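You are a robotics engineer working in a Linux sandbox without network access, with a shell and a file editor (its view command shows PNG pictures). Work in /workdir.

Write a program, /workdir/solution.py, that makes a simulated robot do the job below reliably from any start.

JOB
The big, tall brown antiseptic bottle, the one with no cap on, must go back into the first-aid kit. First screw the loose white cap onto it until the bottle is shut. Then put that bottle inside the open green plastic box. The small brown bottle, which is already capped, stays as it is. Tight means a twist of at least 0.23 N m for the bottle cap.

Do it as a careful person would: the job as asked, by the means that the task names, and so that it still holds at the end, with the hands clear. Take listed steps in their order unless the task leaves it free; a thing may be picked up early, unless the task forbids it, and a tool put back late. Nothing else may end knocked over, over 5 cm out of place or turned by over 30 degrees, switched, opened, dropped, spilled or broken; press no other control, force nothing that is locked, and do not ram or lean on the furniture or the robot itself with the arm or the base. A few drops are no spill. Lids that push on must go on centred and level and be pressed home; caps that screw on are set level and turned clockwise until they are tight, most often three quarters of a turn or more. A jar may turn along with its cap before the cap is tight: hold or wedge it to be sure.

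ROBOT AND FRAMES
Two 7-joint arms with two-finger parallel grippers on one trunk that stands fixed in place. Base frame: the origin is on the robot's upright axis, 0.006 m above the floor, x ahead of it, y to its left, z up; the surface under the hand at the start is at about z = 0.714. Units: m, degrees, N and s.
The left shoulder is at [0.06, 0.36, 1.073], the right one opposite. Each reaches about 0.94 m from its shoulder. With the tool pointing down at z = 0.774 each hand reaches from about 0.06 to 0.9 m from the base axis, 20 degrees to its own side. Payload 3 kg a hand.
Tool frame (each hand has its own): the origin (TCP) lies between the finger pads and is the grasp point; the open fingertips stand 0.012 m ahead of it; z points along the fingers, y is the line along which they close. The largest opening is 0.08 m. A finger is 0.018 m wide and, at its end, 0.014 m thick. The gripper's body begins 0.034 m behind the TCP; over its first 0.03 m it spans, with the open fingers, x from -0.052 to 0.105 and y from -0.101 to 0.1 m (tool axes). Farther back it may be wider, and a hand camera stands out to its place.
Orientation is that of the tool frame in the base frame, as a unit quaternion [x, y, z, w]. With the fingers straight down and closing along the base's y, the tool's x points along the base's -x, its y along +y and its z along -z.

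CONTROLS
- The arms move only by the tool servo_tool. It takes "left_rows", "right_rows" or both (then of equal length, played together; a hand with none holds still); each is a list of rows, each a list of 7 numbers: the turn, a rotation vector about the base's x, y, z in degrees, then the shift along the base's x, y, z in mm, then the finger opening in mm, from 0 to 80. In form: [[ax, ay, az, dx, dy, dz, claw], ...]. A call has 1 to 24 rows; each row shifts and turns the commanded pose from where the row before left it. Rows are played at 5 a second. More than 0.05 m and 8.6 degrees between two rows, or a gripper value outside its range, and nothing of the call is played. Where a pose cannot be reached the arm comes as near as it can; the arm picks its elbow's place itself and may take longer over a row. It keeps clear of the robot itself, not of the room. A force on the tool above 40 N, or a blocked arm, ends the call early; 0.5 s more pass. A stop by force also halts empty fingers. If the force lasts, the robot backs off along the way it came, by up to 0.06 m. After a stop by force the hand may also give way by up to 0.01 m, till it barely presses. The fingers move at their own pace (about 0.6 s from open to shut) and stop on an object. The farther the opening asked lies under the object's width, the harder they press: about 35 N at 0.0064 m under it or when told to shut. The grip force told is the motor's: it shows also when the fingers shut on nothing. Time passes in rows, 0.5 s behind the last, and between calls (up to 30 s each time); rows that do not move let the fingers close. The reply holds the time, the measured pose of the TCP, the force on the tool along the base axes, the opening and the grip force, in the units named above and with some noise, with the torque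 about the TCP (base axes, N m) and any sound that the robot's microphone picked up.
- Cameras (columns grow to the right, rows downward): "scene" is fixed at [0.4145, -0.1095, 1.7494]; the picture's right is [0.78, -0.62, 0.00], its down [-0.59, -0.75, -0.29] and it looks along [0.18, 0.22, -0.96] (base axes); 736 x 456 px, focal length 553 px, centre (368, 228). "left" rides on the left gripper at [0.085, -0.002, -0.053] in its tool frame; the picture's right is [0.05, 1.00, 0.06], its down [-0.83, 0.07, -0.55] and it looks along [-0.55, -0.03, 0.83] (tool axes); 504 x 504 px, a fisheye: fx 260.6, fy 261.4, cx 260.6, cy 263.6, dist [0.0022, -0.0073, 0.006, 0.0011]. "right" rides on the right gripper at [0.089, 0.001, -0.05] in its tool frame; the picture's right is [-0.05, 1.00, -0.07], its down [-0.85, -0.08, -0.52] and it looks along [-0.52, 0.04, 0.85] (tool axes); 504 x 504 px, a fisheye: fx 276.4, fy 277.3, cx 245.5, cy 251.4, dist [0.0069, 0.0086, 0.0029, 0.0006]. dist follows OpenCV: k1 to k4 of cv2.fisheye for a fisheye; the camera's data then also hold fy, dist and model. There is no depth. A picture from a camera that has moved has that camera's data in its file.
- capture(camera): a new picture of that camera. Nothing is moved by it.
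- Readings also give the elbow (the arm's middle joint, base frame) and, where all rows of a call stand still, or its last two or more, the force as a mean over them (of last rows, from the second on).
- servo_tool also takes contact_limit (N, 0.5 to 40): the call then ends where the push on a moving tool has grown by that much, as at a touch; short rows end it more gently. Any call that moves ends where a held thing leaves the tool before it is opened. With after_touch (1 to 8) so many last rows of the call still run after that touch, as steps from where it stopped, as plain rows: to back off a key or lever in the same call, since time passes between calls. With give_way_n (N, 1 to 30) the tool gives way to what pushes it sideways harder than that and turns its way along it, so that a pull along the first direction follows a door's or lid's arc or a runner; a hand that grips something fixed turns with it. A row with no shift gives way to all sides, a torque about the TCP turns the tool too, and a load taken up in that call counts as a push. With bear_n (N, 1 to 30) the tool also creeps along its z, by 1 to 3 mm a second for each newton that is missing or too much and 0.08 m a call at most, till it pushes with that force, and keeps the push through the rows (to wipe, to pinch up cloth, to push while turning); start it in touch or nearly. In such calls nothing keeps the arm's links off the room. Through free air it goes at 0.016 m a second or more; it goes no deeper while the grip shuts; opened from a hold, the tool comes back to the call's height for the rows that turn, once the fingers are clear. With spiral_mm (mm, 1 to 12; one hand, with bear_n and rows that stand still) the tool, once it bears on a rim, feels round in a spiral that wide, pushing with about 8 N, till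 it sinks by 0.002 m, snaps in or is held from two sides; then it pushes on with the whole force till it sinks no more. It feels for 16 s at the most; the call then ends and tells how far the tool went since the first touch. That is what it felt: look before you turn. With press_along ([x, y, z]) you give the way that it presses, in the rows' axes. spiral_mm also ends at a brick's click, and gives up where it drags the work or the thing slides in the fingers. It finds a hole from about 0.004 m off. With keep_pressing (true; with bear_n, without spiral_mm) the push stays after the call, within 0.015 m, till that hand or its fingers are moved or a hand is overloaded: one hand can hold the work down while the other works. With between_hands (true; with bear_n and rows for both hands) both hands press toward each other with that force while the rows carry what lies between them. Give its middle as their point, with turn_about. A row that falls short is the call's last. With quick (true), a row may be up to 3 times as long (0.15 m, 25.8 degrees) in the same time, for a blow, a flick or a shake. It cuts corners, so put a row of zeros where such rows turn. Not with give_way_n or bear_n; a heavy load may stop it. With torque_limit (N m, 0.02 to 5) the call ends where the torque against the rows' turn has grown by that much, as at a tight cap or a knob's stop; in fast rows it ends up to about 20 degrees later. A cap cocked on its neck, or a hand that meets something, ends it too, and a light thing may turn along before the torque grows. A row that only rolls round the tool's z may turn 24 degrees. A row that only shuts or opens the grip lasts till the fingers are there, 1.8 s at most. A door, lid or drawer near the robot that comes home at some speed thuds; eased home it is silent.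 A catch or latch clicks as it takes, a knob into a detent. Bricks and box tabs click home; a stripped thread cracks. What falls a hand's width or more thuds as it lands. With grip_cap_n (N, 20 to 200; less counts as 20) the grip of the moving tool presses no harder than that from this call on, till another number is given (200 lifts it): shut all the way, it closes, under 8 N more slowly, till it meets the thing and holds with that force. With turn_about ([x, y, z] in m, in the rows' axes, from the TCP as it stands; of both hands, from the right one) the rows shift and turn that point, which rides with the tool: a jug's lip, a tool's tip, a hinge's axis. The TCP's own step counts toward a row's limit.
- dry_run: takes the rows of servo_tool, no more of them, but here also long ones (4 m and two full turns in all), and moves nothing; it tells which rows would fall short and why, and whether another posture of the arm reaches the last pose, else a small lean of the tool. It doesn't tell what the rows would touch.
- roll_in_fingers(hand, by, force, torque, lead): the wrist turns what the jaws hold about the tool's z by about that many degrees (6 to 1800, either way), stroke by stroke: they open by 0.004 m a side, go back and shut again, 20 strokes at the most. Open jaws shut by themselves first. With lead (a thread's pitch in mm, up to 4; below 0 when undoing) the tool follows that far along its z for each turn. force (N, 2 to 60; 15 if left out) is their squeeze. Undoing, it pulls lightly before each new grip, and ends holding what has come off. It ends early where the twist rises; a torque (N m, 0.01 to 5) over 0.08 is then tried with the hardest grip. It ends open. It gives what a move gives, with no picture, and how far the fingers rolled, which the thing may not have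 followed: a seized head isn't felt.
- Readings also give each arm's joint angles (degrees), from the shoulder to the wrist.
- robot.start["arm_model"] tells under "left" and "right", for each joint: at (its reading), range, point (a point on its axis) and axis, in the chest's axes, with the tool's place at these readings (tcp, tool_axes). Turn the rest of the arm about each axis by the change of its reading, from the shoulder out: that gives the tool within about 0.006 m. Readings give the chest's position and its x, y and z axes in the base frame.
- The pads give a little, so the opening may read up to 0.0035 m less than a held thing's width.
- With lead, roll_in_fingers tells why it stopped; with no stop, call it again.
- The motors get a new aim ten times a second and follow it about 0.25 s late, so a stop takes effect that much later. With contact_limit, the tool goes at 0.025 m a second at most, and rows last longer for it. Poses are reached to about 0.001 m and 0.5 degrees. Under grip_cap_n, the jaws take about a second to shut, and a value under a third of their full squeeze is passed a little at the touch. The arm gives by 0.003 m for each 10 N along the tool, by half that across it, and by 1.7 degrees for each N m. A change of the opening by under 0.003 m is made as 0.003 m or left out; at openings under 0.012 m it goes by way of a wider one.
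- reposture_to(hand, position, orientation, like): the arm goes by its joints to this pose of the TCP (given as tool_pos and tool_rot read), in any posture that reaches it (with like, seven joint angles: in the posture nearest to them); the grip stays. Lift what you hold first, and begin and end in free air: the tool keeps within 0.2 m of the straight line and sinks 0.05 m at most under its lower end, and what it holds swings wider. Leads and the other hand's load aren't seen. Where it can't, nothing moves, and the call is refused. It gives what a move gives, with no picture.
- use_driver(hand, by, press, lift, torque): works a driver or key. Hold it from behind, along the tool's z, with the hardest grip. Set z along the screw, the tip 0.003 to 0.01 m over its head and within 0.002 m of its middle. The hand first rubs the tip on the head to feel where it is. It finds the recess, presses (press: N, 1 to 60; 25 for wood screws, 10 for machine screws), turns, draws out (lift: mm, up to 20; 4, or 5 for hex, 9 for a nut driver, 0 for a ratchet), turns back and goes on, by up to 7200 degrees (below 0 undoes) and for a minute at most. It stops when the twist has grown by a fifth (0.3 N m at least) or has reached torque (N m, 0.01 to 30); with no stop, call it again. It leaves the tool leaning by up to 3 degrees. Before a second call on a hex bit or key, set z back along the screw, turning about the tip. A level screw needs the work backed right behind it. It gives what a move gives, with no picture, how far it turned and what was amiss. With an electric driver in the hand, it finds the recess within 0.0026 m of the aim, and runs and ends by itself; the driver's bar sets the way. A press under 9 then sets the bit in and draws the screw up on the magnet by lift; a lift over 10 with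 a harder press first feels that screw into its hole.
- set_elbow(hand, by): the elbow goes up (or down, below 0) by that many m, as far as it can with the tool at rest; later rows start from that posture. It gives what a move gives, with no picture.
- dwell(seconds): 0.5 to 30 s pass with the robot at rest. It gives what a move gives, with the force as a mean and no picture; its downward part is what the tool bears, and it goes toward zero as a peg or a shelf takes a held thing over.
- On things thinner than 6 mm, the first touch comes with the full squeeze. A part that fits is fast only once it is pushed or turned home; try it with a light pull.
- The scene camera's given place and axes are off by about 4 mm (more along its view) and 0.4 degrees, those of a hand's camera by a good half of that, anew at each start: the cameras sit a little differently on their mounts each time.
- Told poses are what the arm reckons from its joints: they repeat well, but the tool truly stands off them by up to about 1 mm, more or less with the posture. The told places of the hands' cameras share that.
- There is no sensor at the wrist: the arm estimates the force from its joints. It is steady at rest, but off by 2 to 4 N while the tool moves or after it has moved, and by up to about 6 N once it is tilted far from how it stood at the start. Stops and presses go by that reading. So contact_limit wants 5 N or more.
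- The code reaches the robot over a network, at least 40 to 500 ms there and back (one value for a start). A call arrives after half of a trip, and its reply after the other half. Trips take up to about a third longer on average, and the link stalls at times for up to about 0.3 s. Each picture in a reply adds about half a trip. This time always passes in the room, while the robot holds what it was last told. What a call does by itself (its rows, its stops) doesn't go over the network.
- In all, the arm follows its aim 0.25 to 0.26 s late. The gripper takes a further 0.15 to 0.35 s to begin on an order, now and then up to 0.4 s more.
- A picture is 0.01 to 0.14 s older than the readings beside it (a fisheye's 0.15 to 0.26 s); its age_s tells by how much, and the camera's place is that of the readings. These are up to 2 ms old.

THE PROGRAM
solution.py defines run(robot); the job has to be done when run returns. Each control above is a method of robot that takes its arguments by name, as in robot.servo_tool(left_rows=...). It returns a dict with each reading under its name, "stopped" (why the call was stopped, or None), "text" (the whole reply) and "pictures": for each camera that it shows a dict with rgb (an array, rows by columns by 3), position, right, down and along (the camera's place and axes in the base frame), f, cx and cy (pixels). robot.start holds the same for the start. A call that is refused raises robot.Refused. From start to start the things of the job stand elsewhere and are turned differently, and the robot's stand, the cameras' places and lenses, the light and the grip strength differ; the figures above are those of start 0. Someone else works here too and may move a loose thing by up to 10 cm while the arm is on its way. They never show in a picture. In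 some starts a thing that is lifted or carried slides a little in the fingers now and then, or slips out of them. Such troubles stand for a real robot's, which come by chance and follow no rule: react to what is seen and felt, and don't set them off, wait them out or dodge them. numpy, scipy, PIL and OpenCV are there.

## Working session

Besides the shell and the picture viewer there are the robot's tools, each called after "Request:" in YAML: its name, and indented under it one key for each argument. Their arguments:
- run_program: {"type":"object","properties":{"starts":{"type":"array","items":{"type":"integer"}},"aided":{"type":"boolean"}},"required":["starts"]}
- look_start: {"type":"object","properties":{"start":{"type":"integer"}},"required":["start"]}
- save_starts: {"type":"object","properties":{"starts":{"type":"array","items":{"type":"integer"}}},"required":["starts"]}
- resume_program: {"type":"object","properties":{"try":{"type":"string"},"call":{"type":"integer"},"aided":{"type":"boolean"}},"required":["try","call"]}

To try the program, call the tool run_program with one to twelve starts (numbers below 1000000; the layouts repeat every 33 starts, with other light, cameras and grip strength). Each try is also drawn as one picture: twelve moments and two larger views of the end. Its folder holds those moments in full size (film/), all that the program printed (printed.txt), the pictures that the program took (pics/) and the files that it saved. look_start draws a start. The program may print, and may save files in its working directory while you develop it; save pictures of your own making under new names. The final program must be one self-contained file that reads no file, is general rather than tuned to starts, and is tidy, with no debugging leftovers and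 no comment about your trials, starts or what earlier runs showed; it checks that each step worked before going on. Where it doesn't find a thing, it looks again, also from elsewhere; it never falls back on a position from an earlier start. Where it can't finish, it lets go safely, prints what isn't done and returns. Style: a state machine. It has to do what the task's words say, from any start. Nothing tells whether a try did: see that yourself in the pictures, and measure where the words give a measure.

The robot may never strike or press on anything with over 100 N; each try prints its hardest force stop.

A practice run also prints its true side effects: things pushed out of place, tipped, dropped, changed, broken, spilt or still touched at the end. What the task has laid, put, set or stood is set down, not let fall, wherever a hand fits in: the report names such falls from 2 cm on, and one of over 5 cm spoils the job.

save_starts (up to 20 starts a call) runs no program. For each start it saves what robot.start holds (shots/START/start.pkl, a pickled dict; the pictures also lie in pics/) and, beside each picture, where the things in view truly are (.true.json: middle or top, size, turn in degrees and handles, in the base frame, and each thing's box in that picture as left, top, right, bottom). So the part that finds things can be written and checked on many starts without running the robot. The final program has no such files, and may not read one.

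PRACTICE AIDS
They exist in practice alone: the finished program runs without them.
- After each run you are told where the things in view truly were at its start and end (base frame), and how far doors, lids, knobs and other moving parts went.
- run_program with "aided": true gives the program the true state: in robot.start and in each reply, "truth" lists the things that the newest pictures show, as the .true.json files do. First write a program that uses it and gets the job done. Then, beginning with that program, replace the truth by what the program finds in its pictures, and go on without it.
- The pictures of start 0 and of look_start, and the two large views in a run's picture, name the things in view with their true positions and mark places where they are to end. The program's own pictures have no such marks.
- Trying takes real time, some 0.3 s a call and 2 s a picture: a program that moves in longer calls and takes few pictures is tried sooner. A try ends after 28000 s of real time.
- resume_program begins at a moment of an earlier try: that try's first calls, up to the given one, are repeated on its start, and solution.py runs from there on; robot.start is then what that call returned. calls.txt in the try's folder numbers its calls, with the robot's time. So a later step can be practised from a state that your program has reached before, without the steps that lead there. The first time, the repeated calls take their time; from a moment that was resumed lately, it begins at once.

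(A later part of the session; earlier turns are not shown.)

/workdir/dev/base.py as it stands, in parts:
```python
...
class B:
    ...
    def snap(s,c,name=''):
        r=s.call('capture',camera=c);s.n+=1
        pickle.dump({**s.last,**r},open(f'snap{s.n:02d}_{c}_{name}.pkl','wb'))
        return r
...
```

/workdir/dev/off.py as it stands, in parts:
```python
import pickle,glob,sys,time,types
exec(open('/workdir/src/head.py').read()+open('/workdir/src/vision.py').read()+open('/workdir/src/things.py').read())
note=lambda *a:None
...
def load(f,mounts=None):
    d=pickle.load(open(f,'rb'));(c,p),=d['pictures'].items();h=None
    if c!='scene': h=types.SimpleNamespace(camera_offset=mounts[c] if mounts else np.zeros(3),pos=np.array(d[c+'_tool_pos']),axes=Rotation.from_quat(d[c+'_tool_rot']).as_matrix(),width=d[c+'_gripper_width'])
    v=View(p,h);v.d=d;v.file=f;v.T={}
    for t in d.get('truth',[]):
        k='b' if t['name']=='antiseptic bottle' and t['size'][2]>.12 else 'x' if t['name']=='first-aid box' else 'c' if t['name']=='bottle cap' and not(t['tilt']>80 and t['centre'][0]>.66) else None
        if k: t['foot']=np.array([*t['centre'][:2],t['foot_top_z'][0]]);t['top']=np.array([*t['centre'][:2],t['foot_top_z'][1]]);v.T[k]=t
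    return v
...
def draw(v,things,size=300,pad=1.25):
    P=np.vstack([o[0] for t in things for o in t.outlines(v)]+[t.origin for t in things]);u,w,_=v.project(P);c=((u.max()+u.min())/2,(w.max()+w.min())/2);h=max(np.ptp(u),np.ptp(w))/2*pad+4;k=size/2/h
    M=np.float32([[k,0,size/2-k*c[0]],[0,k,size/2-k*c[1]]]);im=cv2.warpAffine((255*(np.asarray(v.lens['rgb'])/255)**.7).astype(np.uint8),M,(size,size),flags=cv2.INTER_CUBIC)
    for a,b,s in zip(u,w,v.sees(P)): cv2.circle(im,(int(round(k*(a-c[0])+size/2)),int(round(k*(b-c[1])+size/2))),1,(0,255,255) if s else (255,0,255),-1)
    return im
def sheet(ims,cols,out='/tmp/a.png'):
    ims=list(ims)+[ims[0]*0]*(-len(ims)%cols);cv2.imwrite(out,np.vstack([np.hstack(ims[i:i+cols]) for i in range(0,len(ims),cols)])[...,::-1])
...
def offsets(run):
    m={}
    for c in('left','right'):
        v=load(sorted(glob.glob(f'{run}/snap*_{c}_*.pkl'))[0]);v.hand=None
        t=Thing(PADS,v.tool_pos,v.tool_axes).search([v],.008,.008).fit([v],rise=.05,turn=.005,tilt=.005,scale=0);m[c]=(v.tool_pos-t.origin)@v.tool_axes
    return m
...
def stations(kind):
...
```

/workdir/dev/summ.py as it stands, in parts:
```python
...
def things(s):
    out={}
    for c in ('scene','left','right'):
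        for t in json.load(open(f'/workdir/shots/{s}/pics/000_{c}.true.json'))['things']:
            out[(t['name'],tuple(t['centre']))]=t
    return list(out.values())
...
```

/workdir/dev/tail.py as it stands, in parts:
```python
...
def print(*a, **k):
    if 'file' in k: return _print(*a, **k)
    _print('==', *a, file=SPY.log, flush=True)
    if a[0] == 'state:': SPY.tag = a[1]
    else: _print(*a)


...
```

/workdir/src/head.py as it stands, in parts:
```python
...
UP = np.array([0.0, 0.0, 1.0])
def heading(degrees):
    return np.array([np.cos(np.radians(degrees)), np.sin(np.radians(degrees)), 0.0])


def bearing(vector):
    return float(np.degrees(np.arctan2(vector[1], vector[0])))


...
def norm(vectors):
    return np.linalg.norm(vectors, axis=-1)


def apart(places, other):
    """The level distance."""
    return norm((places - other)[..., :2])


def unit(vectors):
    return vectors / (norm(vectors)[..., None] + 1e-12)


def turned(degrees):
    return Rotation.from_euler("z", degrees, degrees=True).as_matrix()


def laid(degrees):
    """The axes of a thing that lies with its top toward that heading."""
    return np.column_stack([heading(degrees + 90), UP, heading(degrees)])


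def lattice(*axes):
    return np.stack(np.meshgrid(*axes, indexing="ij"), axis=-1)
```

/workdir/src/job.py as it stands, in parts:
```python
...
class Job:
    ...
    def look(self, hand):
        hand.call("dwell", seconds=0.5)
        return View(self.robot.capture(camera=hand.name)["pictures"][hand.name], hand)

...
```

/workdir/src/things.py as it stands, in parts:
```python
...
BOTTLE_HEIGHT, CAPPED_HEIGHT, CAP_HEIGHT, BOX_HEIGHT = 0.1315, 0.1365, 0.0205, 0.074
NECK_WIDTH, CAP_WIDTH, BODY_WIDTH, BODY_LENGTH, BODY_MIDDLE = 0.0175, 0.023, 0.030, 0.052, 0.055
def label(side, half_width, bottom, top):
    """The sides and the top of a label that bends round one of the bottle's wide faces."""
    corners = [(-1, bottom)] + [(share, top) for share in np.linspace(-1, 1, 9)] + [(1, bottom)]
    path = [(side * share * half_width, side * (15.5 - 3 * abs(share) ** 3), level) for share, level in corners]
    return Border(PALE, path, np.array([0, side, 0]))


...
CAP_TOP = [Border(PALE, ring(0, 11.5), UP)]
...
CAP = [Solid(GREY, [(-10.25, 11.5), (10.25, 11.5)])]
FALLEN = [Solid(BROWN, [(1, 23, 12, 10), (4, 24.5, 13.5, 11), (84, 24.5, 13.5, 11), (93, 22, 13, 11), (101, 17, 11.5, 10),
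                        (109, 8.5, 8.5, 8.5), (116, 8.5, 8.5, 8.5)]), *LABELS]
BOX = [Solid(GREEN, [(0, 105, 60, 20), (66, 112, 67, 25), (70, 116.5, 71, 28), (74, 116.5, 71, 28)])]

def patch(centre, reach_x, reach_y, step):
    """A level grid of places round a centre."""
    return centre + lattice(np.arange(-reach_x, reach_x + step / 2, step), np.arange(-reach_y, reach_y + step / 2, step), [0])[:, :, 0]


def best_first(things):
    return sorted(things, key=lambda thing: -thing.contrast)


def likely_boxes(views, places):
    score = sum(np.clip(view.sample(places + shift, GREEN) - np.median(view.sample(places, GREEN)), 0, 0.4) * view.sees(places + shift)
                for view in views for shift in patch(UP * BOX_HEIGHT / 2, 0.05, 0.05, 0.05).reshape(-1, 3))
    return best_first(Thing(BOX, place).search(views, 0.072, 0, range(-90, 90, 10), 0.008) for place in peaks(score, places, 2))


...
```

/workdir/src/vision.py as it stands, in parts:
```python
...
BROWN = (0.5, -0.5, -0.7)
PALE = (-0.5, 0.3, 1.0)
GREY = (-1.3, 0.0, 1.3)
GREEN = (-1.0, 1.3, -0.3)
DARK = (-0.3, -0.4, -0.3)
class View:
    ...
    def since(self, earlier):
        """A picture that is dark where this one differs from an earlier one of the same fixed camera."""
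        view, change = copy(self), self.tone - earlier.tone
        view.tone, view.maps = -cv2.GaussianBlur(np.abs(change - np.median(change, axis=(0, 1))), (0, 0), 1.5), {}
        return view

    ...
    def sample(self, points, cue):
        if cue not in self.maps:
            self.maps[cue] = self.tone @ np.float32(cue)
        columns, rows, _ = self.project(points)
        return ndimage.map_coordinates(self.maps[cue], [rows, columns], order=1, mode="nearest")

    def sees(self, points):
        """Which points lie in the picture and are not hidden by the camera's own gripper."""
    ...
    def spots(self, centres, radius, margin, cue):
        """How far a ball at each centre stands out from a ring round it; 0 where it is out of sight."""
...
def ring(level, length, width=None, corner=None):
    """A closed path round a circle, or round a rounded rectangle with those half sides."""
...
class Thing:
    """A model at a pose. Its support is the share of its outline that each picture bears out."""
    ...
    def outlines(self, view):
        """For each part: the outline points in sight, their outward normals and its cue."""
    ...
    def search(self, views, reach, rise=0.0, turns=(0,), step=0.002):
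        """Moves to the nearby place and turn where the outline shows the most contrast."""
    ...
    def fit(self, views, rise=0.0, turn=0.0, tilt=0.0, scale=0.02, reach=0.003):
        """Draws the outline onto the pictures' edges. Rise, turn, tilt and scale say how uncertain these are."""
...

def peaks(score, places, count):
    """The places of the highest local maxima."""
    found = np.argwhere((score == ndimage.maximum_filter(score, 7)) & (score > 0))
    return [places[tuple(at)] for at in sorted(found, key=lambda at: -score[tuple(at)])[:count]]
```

View /tmp/a.png

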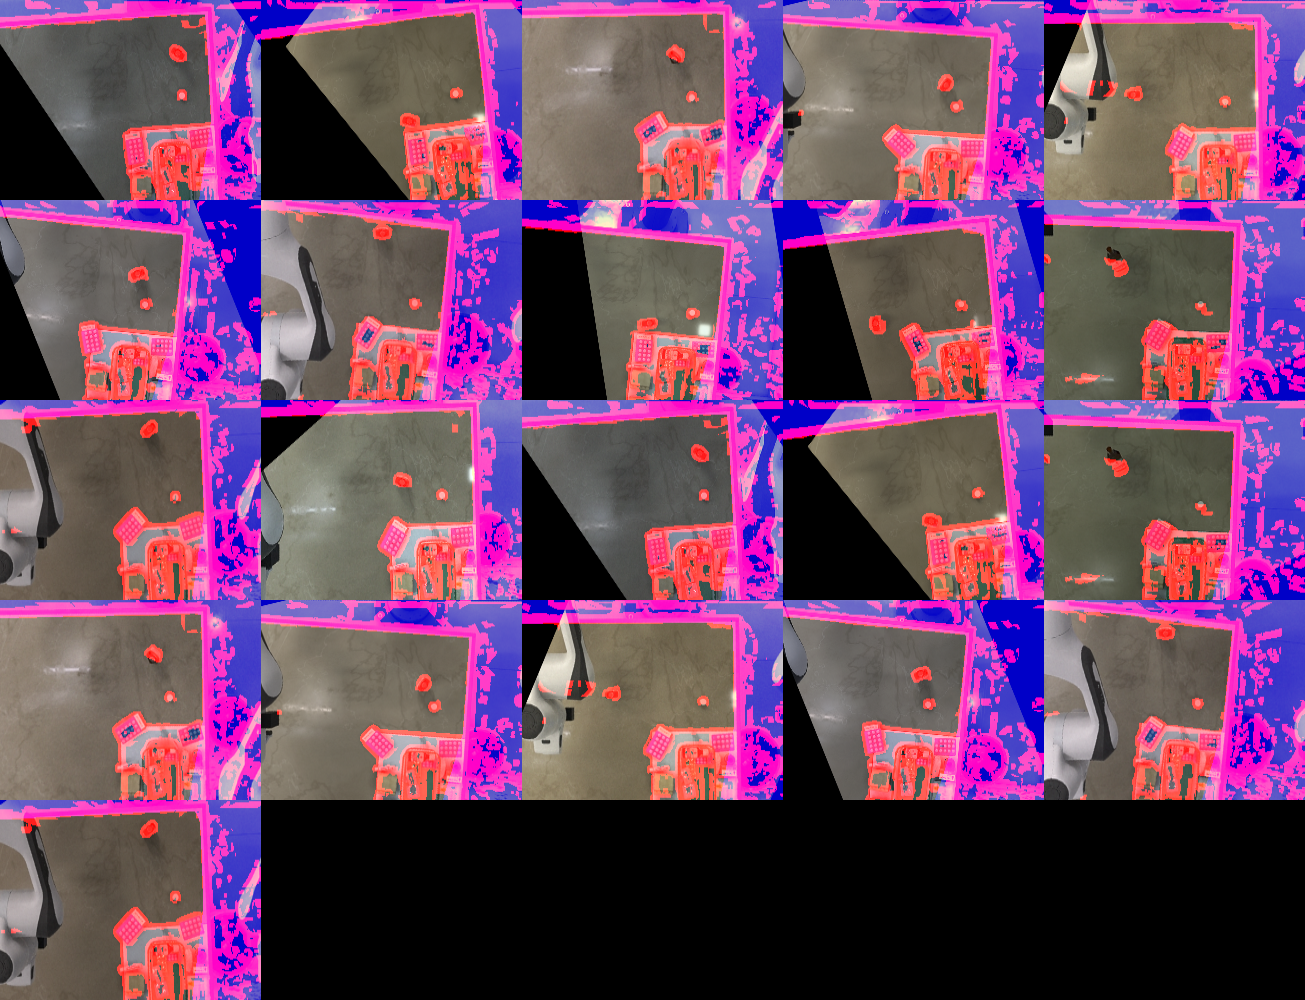

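```bash
cd /workdir && python3 - <<'E'
def sub(s,a,b,n=1):
    assert s.count(a)>=1,a
    return s.replace(a,b)
p='src/vision.py';s=open(p).read()
s=s[:s.index('def peaks(')]+'''class Area:
    """A level grid of places round a centre; open marks those that are worth a look."""

    def __init__(self, centre, reach_x, reach_y, step):
        self.places = centre + lattice(*(np.arange(-reach, reach + step / 2, step) for reach in (reach_x, reach_y)), [0])[:, :, 0]
        self.open = np.full(self.places.shape[:2], True)

    def peaks(self, score, count):
        """The places of the highest local maxima."""
        found = np.argwhere((score == ndimage.maximum_filter(score, 7)) & (score > 0) & self.open)
        return [self.places[tuple(at)] for at in sorted(found, key=lambda at: -score[tuple(at)])[:count]]

    def best(self, score):
        return self.places[self.open][score[self.open].argmax()]
'''
open(p,'w').write(s)
p='src/things.py';s=open(p).read()
a=s.index('def patch(');b=s.index('def best_first')
s=s[:a]+s[b:]
a=s.index('def likely_boxes(')
s=s[:a]+'''def likely_boxes(views, area):
    places, shifts = area.places, Area(UP * BOX_HEIGHT / 2, 0.05, 0.05, 0.05).places.reshape(-1, 3)
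    score = sum(np.clip(view.sample(places + shift, GREEN) - np.median(view.sample(places, GREEN)), 0, 0.4)
                * view.sees(places + shift) for view in views for shift in shifts)
    return best_first(Thing(BOX, place).search(views, 0.072, 0, range(-90, 90, 10), 0.008) for place in area.peaks(score, 2))


def sight_box(view, near, axes):
    """The box that one picture shows about where it is expected, or None."""
    box = Thing(BOX, near, axes).search([view], 0.12, 0, range(-30, 31, 6), 0.006).fit([view], turn=0.2, reach=0.008)
    note('box', box.origin, box.yaw, box.support, box.scale)
    return box if box.support[0] > 0.45 else None


def outside(box, points):
    """How far points lie outside the box; below 0 within it."""
    return np.max(np.abs((points - box.origin) @ box.axes) - [0.117, 0.071, BOX_HEIGHT], axis=-1)


def likely_caps(views, area):
    """Places where a cap may stand on its rim."""
    tops = area.places + UP * CAP_HEIGHT
    score = sum(np.clip(ndimage.maximum_filter(view.spots(tops, 0.0115, 0.006, PALE), 3), -0.1, 0.3) for view in views)
    return [top.origin for top in best_first(Thing(CAP_TOP, place + UP * CAP_HEIGHT).search(views, 0.009, 0.009, step=0.003)
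                                             for place in area.peaks(ndimage.gaussian_filter(score, 1), 8))[:2]]


def strayed_caps(views, changes, area):
    """Places where a cap may have come to rest, on any face."""
    middles = area.places + UP * CAP_HEIGHT / 2
    score = sum(np.clip(ndimage.maximum_filter(view.spots(middles, 0.013, 0.007, GREY), 3), 0, 0.25) for view in views)
    score += np.clip(5 * changes.spots(middles, 0.012, 0.014, DARK), 0, 1)
    return area.peaks(ndimage.gaussian_filter(score, 1), 6)


def cap_pose(views, near):
    """The loose cap that pictures from several sides show within a good hand's width of a place, or None."""
    area = Area(near, 0.12, 0.12, 0.003)
    score = sum(np.clip(view.spots(area.places, 0.013, 0.007, GREY), 0, 0.25) for view in views)
    options = [Thing(CAP, place, axes).search(views, 0.012, 0.012, (-15, 0, 15), 0.003).fit(views, rise=0.01, turn=0.2, scale=0)
               for place in [near, *area.peaks(ndimage.gaussian_filter(score, 1), 3)]
               for axes in [np.eye(3), *map(laid, range(0, 180, 45))]]
    cap = max(options, key=lambda option: option.support.mean())
    view = max(views, key=lambda view: abs(unit(view.eye - cap.origin) @ cap.axis))
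    end = np.sign((view.eye - cap.origin) @ cap.axis)
    middle, rim = (np.median(view.sample(cap.origin + ring(end * 10.25, radius) @ cap.axes.T / 1000, DARK)) for radius in (5, 10.3))
    hollow = middle > rim + 0.21
    if hollow == (end > 0):
        cap.axes = cap.axes * [1, -1, -1]
    note('cap pose', cap.origin, cap.axis, cap.support, middle - rim, sorted(o.support.mean() for o in options)[-4:])
    return cap if cap.support.mean() > 0.55 else None


def slide_in_fingers(view, middle):
    """How far a held cap hangs below where its middle should be."""
    def edge(drop):
        return sum(np.tanh(10 * np.abs(view.sample(points - 0.0006 * normals, DARK) - view.sample(points + 0.0006 * normals, DARK))).mean()
                   for points, normals, _ in Thing(CAP, middle - UP * drop).outlines(view))

    return max(np.arange(-0.002, 0.016, 0.0005), key=edge)


def likely_bottles(views, area, model):
    shoulders, tops = area.places + UP * 0.095, area.places + UP * BOTTLE_HEIGHT
    score = sum(np.clip(view.spots(shoulders, 0.014, 0.02, BROWN), -0.05, 0.4)
                + np.clip(ndimage.maximum_filter(view.spots(tops, 0.008, 0.007, model[0].cue), 5), 0, 0.4) for view in views)
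    return best_first(Thing(model, place).search(views, 0.012, 0.009, range(0, 360, 20), 0.003)
                      for place in area.peaks(ndimage.gaussian_filter(score, 1), 8))[:2]


def laid_bottle(place, way, roll):
    """A bottle that lies with its body over a place, on a wide face or, rolled by a quarter turn, on a narrow one."""
    height = (BODY_LENGTH if roll % 180 else BODY_WIDTH) / 2
    return Thing(FALLEN, place + UP * height - heading(way) * BODY_MIDDLE, laid(way) @ turned(roll))


def likely_fallen_bottles(views, changes, area):
    middles = area.places + UP * 0.02
    brown = np.median([view.sample(middles, BROWN) - np.median(view.sample(middles[area.open], BROWN)) for view in views], axis=0)
    score = ndimage.gaussian_filter(np.clip(changes.sample(middles, DARK), 0, 0.5) + np.clip(brown, 0, 0.5), 5)
    return best_first(best_first(laid_bottle(place, way, roll).search(views, 0.03, step=0.005)
                                 for way in range(0, 360, 15) for roll in (0, 90))[0] for place in area.peaks(score, 5))[:2]


def fallen_bottle(views, place, way):
    """The bottle that lies over a place, about along that heading, or None."""
    options = [laid_bottle(place, way + turn, roll).search(views, 0.027, 0.006, (-8, -4, 0, 4, 8), 0.003)
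               .fit(views, rise=0.01, turn=0.2, tilt=0.05, scale=0) for turn in (0, 180) for roll in range(0, 360, 90)]
    bottle = max(options, key=lambda option: option.support.mean())
    note('fallen', bottle.origin, bottle.axis, [o.support.mean() for o in options])
    return bottle if bottle.support.mean() > 0.4 else None


def sight(view, disc, near):
    """The disc that one picture shows within a good hand's width of where it is expected, or None."""
    area = Area(near, 0.12, 0.12, 0.003)
    area.open = apart(area.places, near) < 0.115
    score = view.spots(area.places, norm(disc[0].points[0]), 0.005, disc[0].cue)
    found = [Thing(disc, place).search([view], 0.006).fit([view], scale=0.06) for place in [near, *area.peaks(score, 6)]]
    found = [thing for thing in found if thing.support[0] > 0.65 and abs(thing.scale - 1) < 0.15]
    return max(found, key=lambda thing: thing.support[0] - norm(thing.origin - near), default=None)


def roughness(views, area):
    """How sharply the colour changes from place to place, as most of the pictures have it."""
    return np.median([np.hypot(*(ndimage.gaussian_gradient_magnitude(view.sample(area.places, cue), 1) for cue in (PALE, GREEN)))
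                      for view in views], axis=0)


def table_top(views, area, box):
    """Marks the places on the table: the hull of the largest plain patch and the box."""
    patches, _ = ndimage.label(ndimage.maximum_filter(roughness(views, area), 3) < 0.06)
    known = (patches == np.bincount(patches[patches > 0], minlength=1).argmax()) | (outside(box, area.places) < 0.04)
    hull = cv2.convexHull(np.argwhere(known.T).astype(np.int32))
    return ndimage.maximum_filter(cv2.fillConvexPoly(np.zeros(known.shape, np.uint8), hull, 1), 9) > 0


def bare_table(views, wanted, bottle):
    """The place near a wanted one that has the least round it, the bottle aside."""
    area = Area(wanted, 0.12, 0.12, 0.004)
    area.open = apart(area.places, wanted) < 0.04
    taken = (roughness(views, area) > 0.08) & (apart(area.places, bottle) > 0.08)
    return area.best(-ndimage.uniform_filter(taken * 1.0, 35) - apart(area.places, wanted))


def bare_floor(view, box):
    """The place on the box's floor that leaves the most room round a bottle standing lengthwise."""
    floor = Area(UP * 0.003, 0.1, 0.058, 0.002)
    floor.places = box.origin + box.scale * floor.places @ box.axes.T
    green = view.sample(floor.places, GREEN)
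    bare = ndimage.median_filter((green > np.percentile(green, 70) - 0.15) & (roughness([view], floor) < 0.06), 3)
    room = sum(ndimage.uniform_filter(bare * 1.0, (27 + 2 * margin, 15 + 2 * margin), mode="constant") for margin in range(6))
    return floor.best(room - norm(floor.places[..., :2]))
'''
open(p,'w').write(s)
E
cat >> dev/off.py <<'E'

def area_of(V,box,table,beyond=-.05):
    near,far=.18,box.origin[0]+beyond
    A=Area(np.array([(near+far)/2,-.08,table]),(far-near)/2,.52,.004);A.open=table_top(V,A,box);return A
def first_views(run,m):
    V=[load(f,m) for f in sorted(glob.glob(run+'/snap0[345]_*'))]
    return V,likely_boxes(V,Area(np.array([.65,0,.72]),.39,.51,.015))[0].fit(V,rise=.003,turn=.2,scale=.01,reach=.012)
def seq(run,m=None): return sorted(glob.glob(run+'/snap*'),key=lambda f:int(re.search(r'snap(\d+)',f)[1]))
E
grep -n -B1 -A14 "bottle guess \[0.455, -0.242" runs/018_start2010/log.txt | grep capture; grep -m3 'capture.*find_bottle' runs/018_start2010/log.txt; awk '/state: stow_bottle/{f=1} f' runs/018_start2010/log.txt | grep capture | head -14; ls runs/016_start2004 | head -30
```

```text
532-443 capture 113 right find_bottle []
535-446 capture 114 right find_bottle []
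538-449 capture 115 right find_bottle []
27 capture 9 left find_bottle []
30 capture 10 left find_bottle []
33 capture 11 left find_bottle []
208 capture 39 right check_bottle []
211 capture 40 right check_bottle []
214 capture 41 right check_bottle []
217 capture 42 right check_bottle []
220 capture 43 right check_bottle []
223 capture 44 right check_bottle []
226 capture 45 right check_bottle []
229 capture 46 right check_bottle []
234 capture 47 left check_bottle []
236 capture 48 right check_bottle []
237 capture 49 scene check_bottle []
242 capture 50 left find_bottle []
245 capture 51 left find_bottle []
248 capture 52 left find_bottle []
calls.txt
film
film.png
log.txt
pics
printed.txt
snap01_right_.pkl
snap02_left_.pkl
snap03_left_.pkl
snap04_right_.pkl
snap05_scene_.pkl
snap06_left_.pkl
snap07_right_.pkl
snap08_right_.pkl
snap09_right_.pkl
snap10_right_.pkl
snap11_right_.pkl
snap12_left_.pkl
snap13_left_clying0_240_over.pkl
snap14_right_clying0_240_over.pkl
snap15_scene_clying0_240_over.pkl
snap16_left_clying0_240_spot.pkl
snap17_left_clying0_240_study.pkl
snap18_left_clying0_240_study.pkl
snap19_left_clying0_240_study.pkl
snap20_left_x.pkl
snap21_left_clying1_166_over.pkl
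snap22_right_clying1_166_over.pkl
snap23_scene_clying1_166_over.pkl
snap24_left_clying1_166_spot.pkl
```

```bash
cd /workdir && cat > /tmp/t.py <<'E'
exec(open('/workdir/dev/off.py').read())
np.set_printoptions(precision=3)
note=lambda *a:print('   ',*[np.array(x) if not isinstance(x,str) else x for x in a])
run='runs/018_start2010';m=offsets(run);F=seq(run);V0,box=first_views(run,m);table=.729
ims=[]
for k in [i for i,f in enumerate(F) if '_scene_' in f][1:7]:
    V=[load(f,m) for f in F[k-2:k+1]];t=time.time()
    G=likely_fallen_bottles(V,V[2].since(V0[2]),area_of(V,box,table,.1))
    print(k,[(g.origin+g.axis*BODY_MIDDLE,round(bearing(g.axis)),round(g.contrast,1)) for g in G],round(time.time()-t,1))
V=[load(f,m) for f in F[112:115]];t=time.time()
b=fallen_bottle(V,np.array([.455,-.19,table]),90);print(time.time()-t)
if b: ims+=[draw(v,[b],220) for v in V]
for s in stations('b'):
    V0,box=first_views(s.run,s.m)
    G=likely_fallen_bottles(s.over,s.over[2].since(V0[2]),area_of(s.over,box,s.table,.1))
    print(s.name,s.t and (s.t['centre'],s.t['tilt']),[(g.origin+g.axis*BODY_MIDDLE,round(bearing(g.axis)),round(g.contrast,1)) for g in G])
    g=G[0];mid=g.origin+g.axis*BODY_MIDDLE;mid[2]=s.table
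    b=fallen_bottle(s.study,mid,bearing(g.axis))
    if b: ims+=[draw(v,[b],220) for v in s.study]
sheet(ims,6)
E
python3 /tmp/t.py
```

```text
48 [(array([ 0.451, -0.192,  0.755]), -90, np.float64(10.0)), (array([ 0.398, -0.238,  0.755]), 0, np.float64(3.9))] 1.3
58 [(array([ 0.452, -0.193,  0.755]), -90, np.float64(7.2)), (array([ 0.175, -0.291,  0.744]), 30, np.float64(5.0))] 1.5
74 [(array([ 0.448, -0.193,  0.755]), -90, np.float64(9.2)), (array([ 0.207, -0.585,  0.755]), -45, np.float64(3.6))] 1.0
95 [(array([ 0.451, -0.182,  0.755]), 90, np.float64(10.5)), (array([ 0.214, -0.475,  0.755]), 60, np.float64(3.7))] 1.5
111 [(array([0.636, 0.47 , 0.755]), -90, np.float64(4.4)), (array([0.733, 0.326, 0.755]), 90, np.float64(4.2))] 1.4
133 [(array([ 0.451, -0.192,  0.755]), -90, np.float64(10.1)), (array([ 0.401, -0.235,  0.755]), 0, np.float64(4.0))] 1.3
    fallen [ 0.45  -0.136  0.755] [-0.014 -1.    -0.011] [0.224 0.422 0.23  0.426 0.328 0.606 0.232 0.667]
2.2038450241088867
2004blying0 ([0.466, 0.006, 0.742], 90) [(array([0.499, 0.066, 0.753]), -90, np.float64(4.9)), (array([ 0.455, -0.002,  0.742]), 45, np.float64(4.6))]
    fallen [0.494 0.119 0.747] [-0.039 -0.999  0.   ] [0.218 0.299 0.216 0.254 0.139 0.143 0.159 0.151]
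2004blying1 ([0.447, -0.127, 0.742], 90) [(array([ 0.454, -0.13 ,  0.742]), 120, np.float64(6.0)), (array([ 0.459, -0.142,  0.742]), 120, np.float64(4.5))]
    fallen [ 0.476 -0.186  0.744] [-0.441  0.898 -0.017] [0.481 0.313 0.707 0.245 0.438 0.223 0.489 0.311]
2005blying0 ([0.468, -0.136, 0.729], 90) [(array([ 0.461, -0.148,  0.729]), 45, np.float64(7.0)), (array([ 0.52 , -0.127,  0.729]), 165, np.float64(4.7))]
    fallen [ 0.421 -0.183  0.731] [ 0.711  0.703 -0.016] [0.677 0.304 0.663 0.316 0.494 0.266 0.478 0.227]
2005blying1 ([0.524, -0.15, 0.729], 90) [(array([ 0.518, -0.15 ,  0.729]), 0, np.float64(7.9)), (array([ 0.84 , -0.262,  0.74 ]), 120, np.float64(3.0))]
    fallen [ 0.458 -0.147  0.73 ] [ 0.998 -0.059 -0.018] [0.736 0.299 0.641 0.325 0.555 0.315 0.524 0.241]
2007blying0 ([0.467, -0.036, 0.73], 90) [(array([0.492, 0.022, 0.741]), -90, np.float64(4.0)), (array([0.359, 0.193, 0.741]), -90, np.float64(3.4))]
    fallen [0.474 0.076 0.736] [ 0.147 -0.989 -0.01 ] [0.217 0.201 0.194 0.226 0.131 0.187 0.175 0.159]
2007blying1 ([0.574, -0.102, 0.73], 90) [(array([ 0.57, -0.1 ,  0.73]), -15, np.float64(5.0)), (array([ 0.554, -0.115,  0.741]), 0, np.float64(4.2))]
    fallen [ 0.508 -0.1    0.731] [ 0.999 -0.038 -0.026] [0.506 0.335 0.681 0.326 0.378 0.276 0.484 0.156]
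2008blying0 ([0.465, -0.007, 0.73], 90) [(array([ 0.457, -0.014,  0.729]), 45, np.float64(7.4)), (array([ 0.458, -0.013,  0.729]), 45, np.float64(6.7))]
    fallen [ 0.418 -0.054  0.731] [ 0.713  0.701 -0.015] [0.731 0.317 0.624 0.308 0.55  0.228 0.491 0.268]
2008blying1 ([0.409, -0.009, 0.73], 90) [(array([ 0.396, -0.018,  0.729]), 60, np.float64(6.4)), (array([ 0.411, -0.026,  0.729]), 75, np.float64(5.4))]
    fallen [ 0.385 -0.071  0.732] [ 0.344  0.939 -0.019] [0.703 0.32  0.655 0.239 0.474 0.264 0.52  0.239]
2011blying0 ([0.467, 0.005, 0.735], 90) [(array([ 0.46 , -0.002,  0.735]), 45, np.float64(5.7)), (array([0.466, 0.002, 0.735]), 45, np.float64(4.9))]
    fallen [ 0.42  -0.042  0.737] [ 0.702  0.712 -0.006] [0.562 0.339 0.679 0.309 0.466 0.248 0.453 0.274]
2011blying1 ([0.434, -0.098, 0.735], 90) [(array([ 0.439, -0.098,  0.735]), 90, np.float64(4.5)), (array([0.582, 0.071, 0.746]), 75, np.float64(4.0))]
    fallen [ 0.428 -0.164  0.738] [ 0.088  0.996 -0.012] [0.564 0.272 0.717 0.338 0.382 0.324 0.464 0.252]
```

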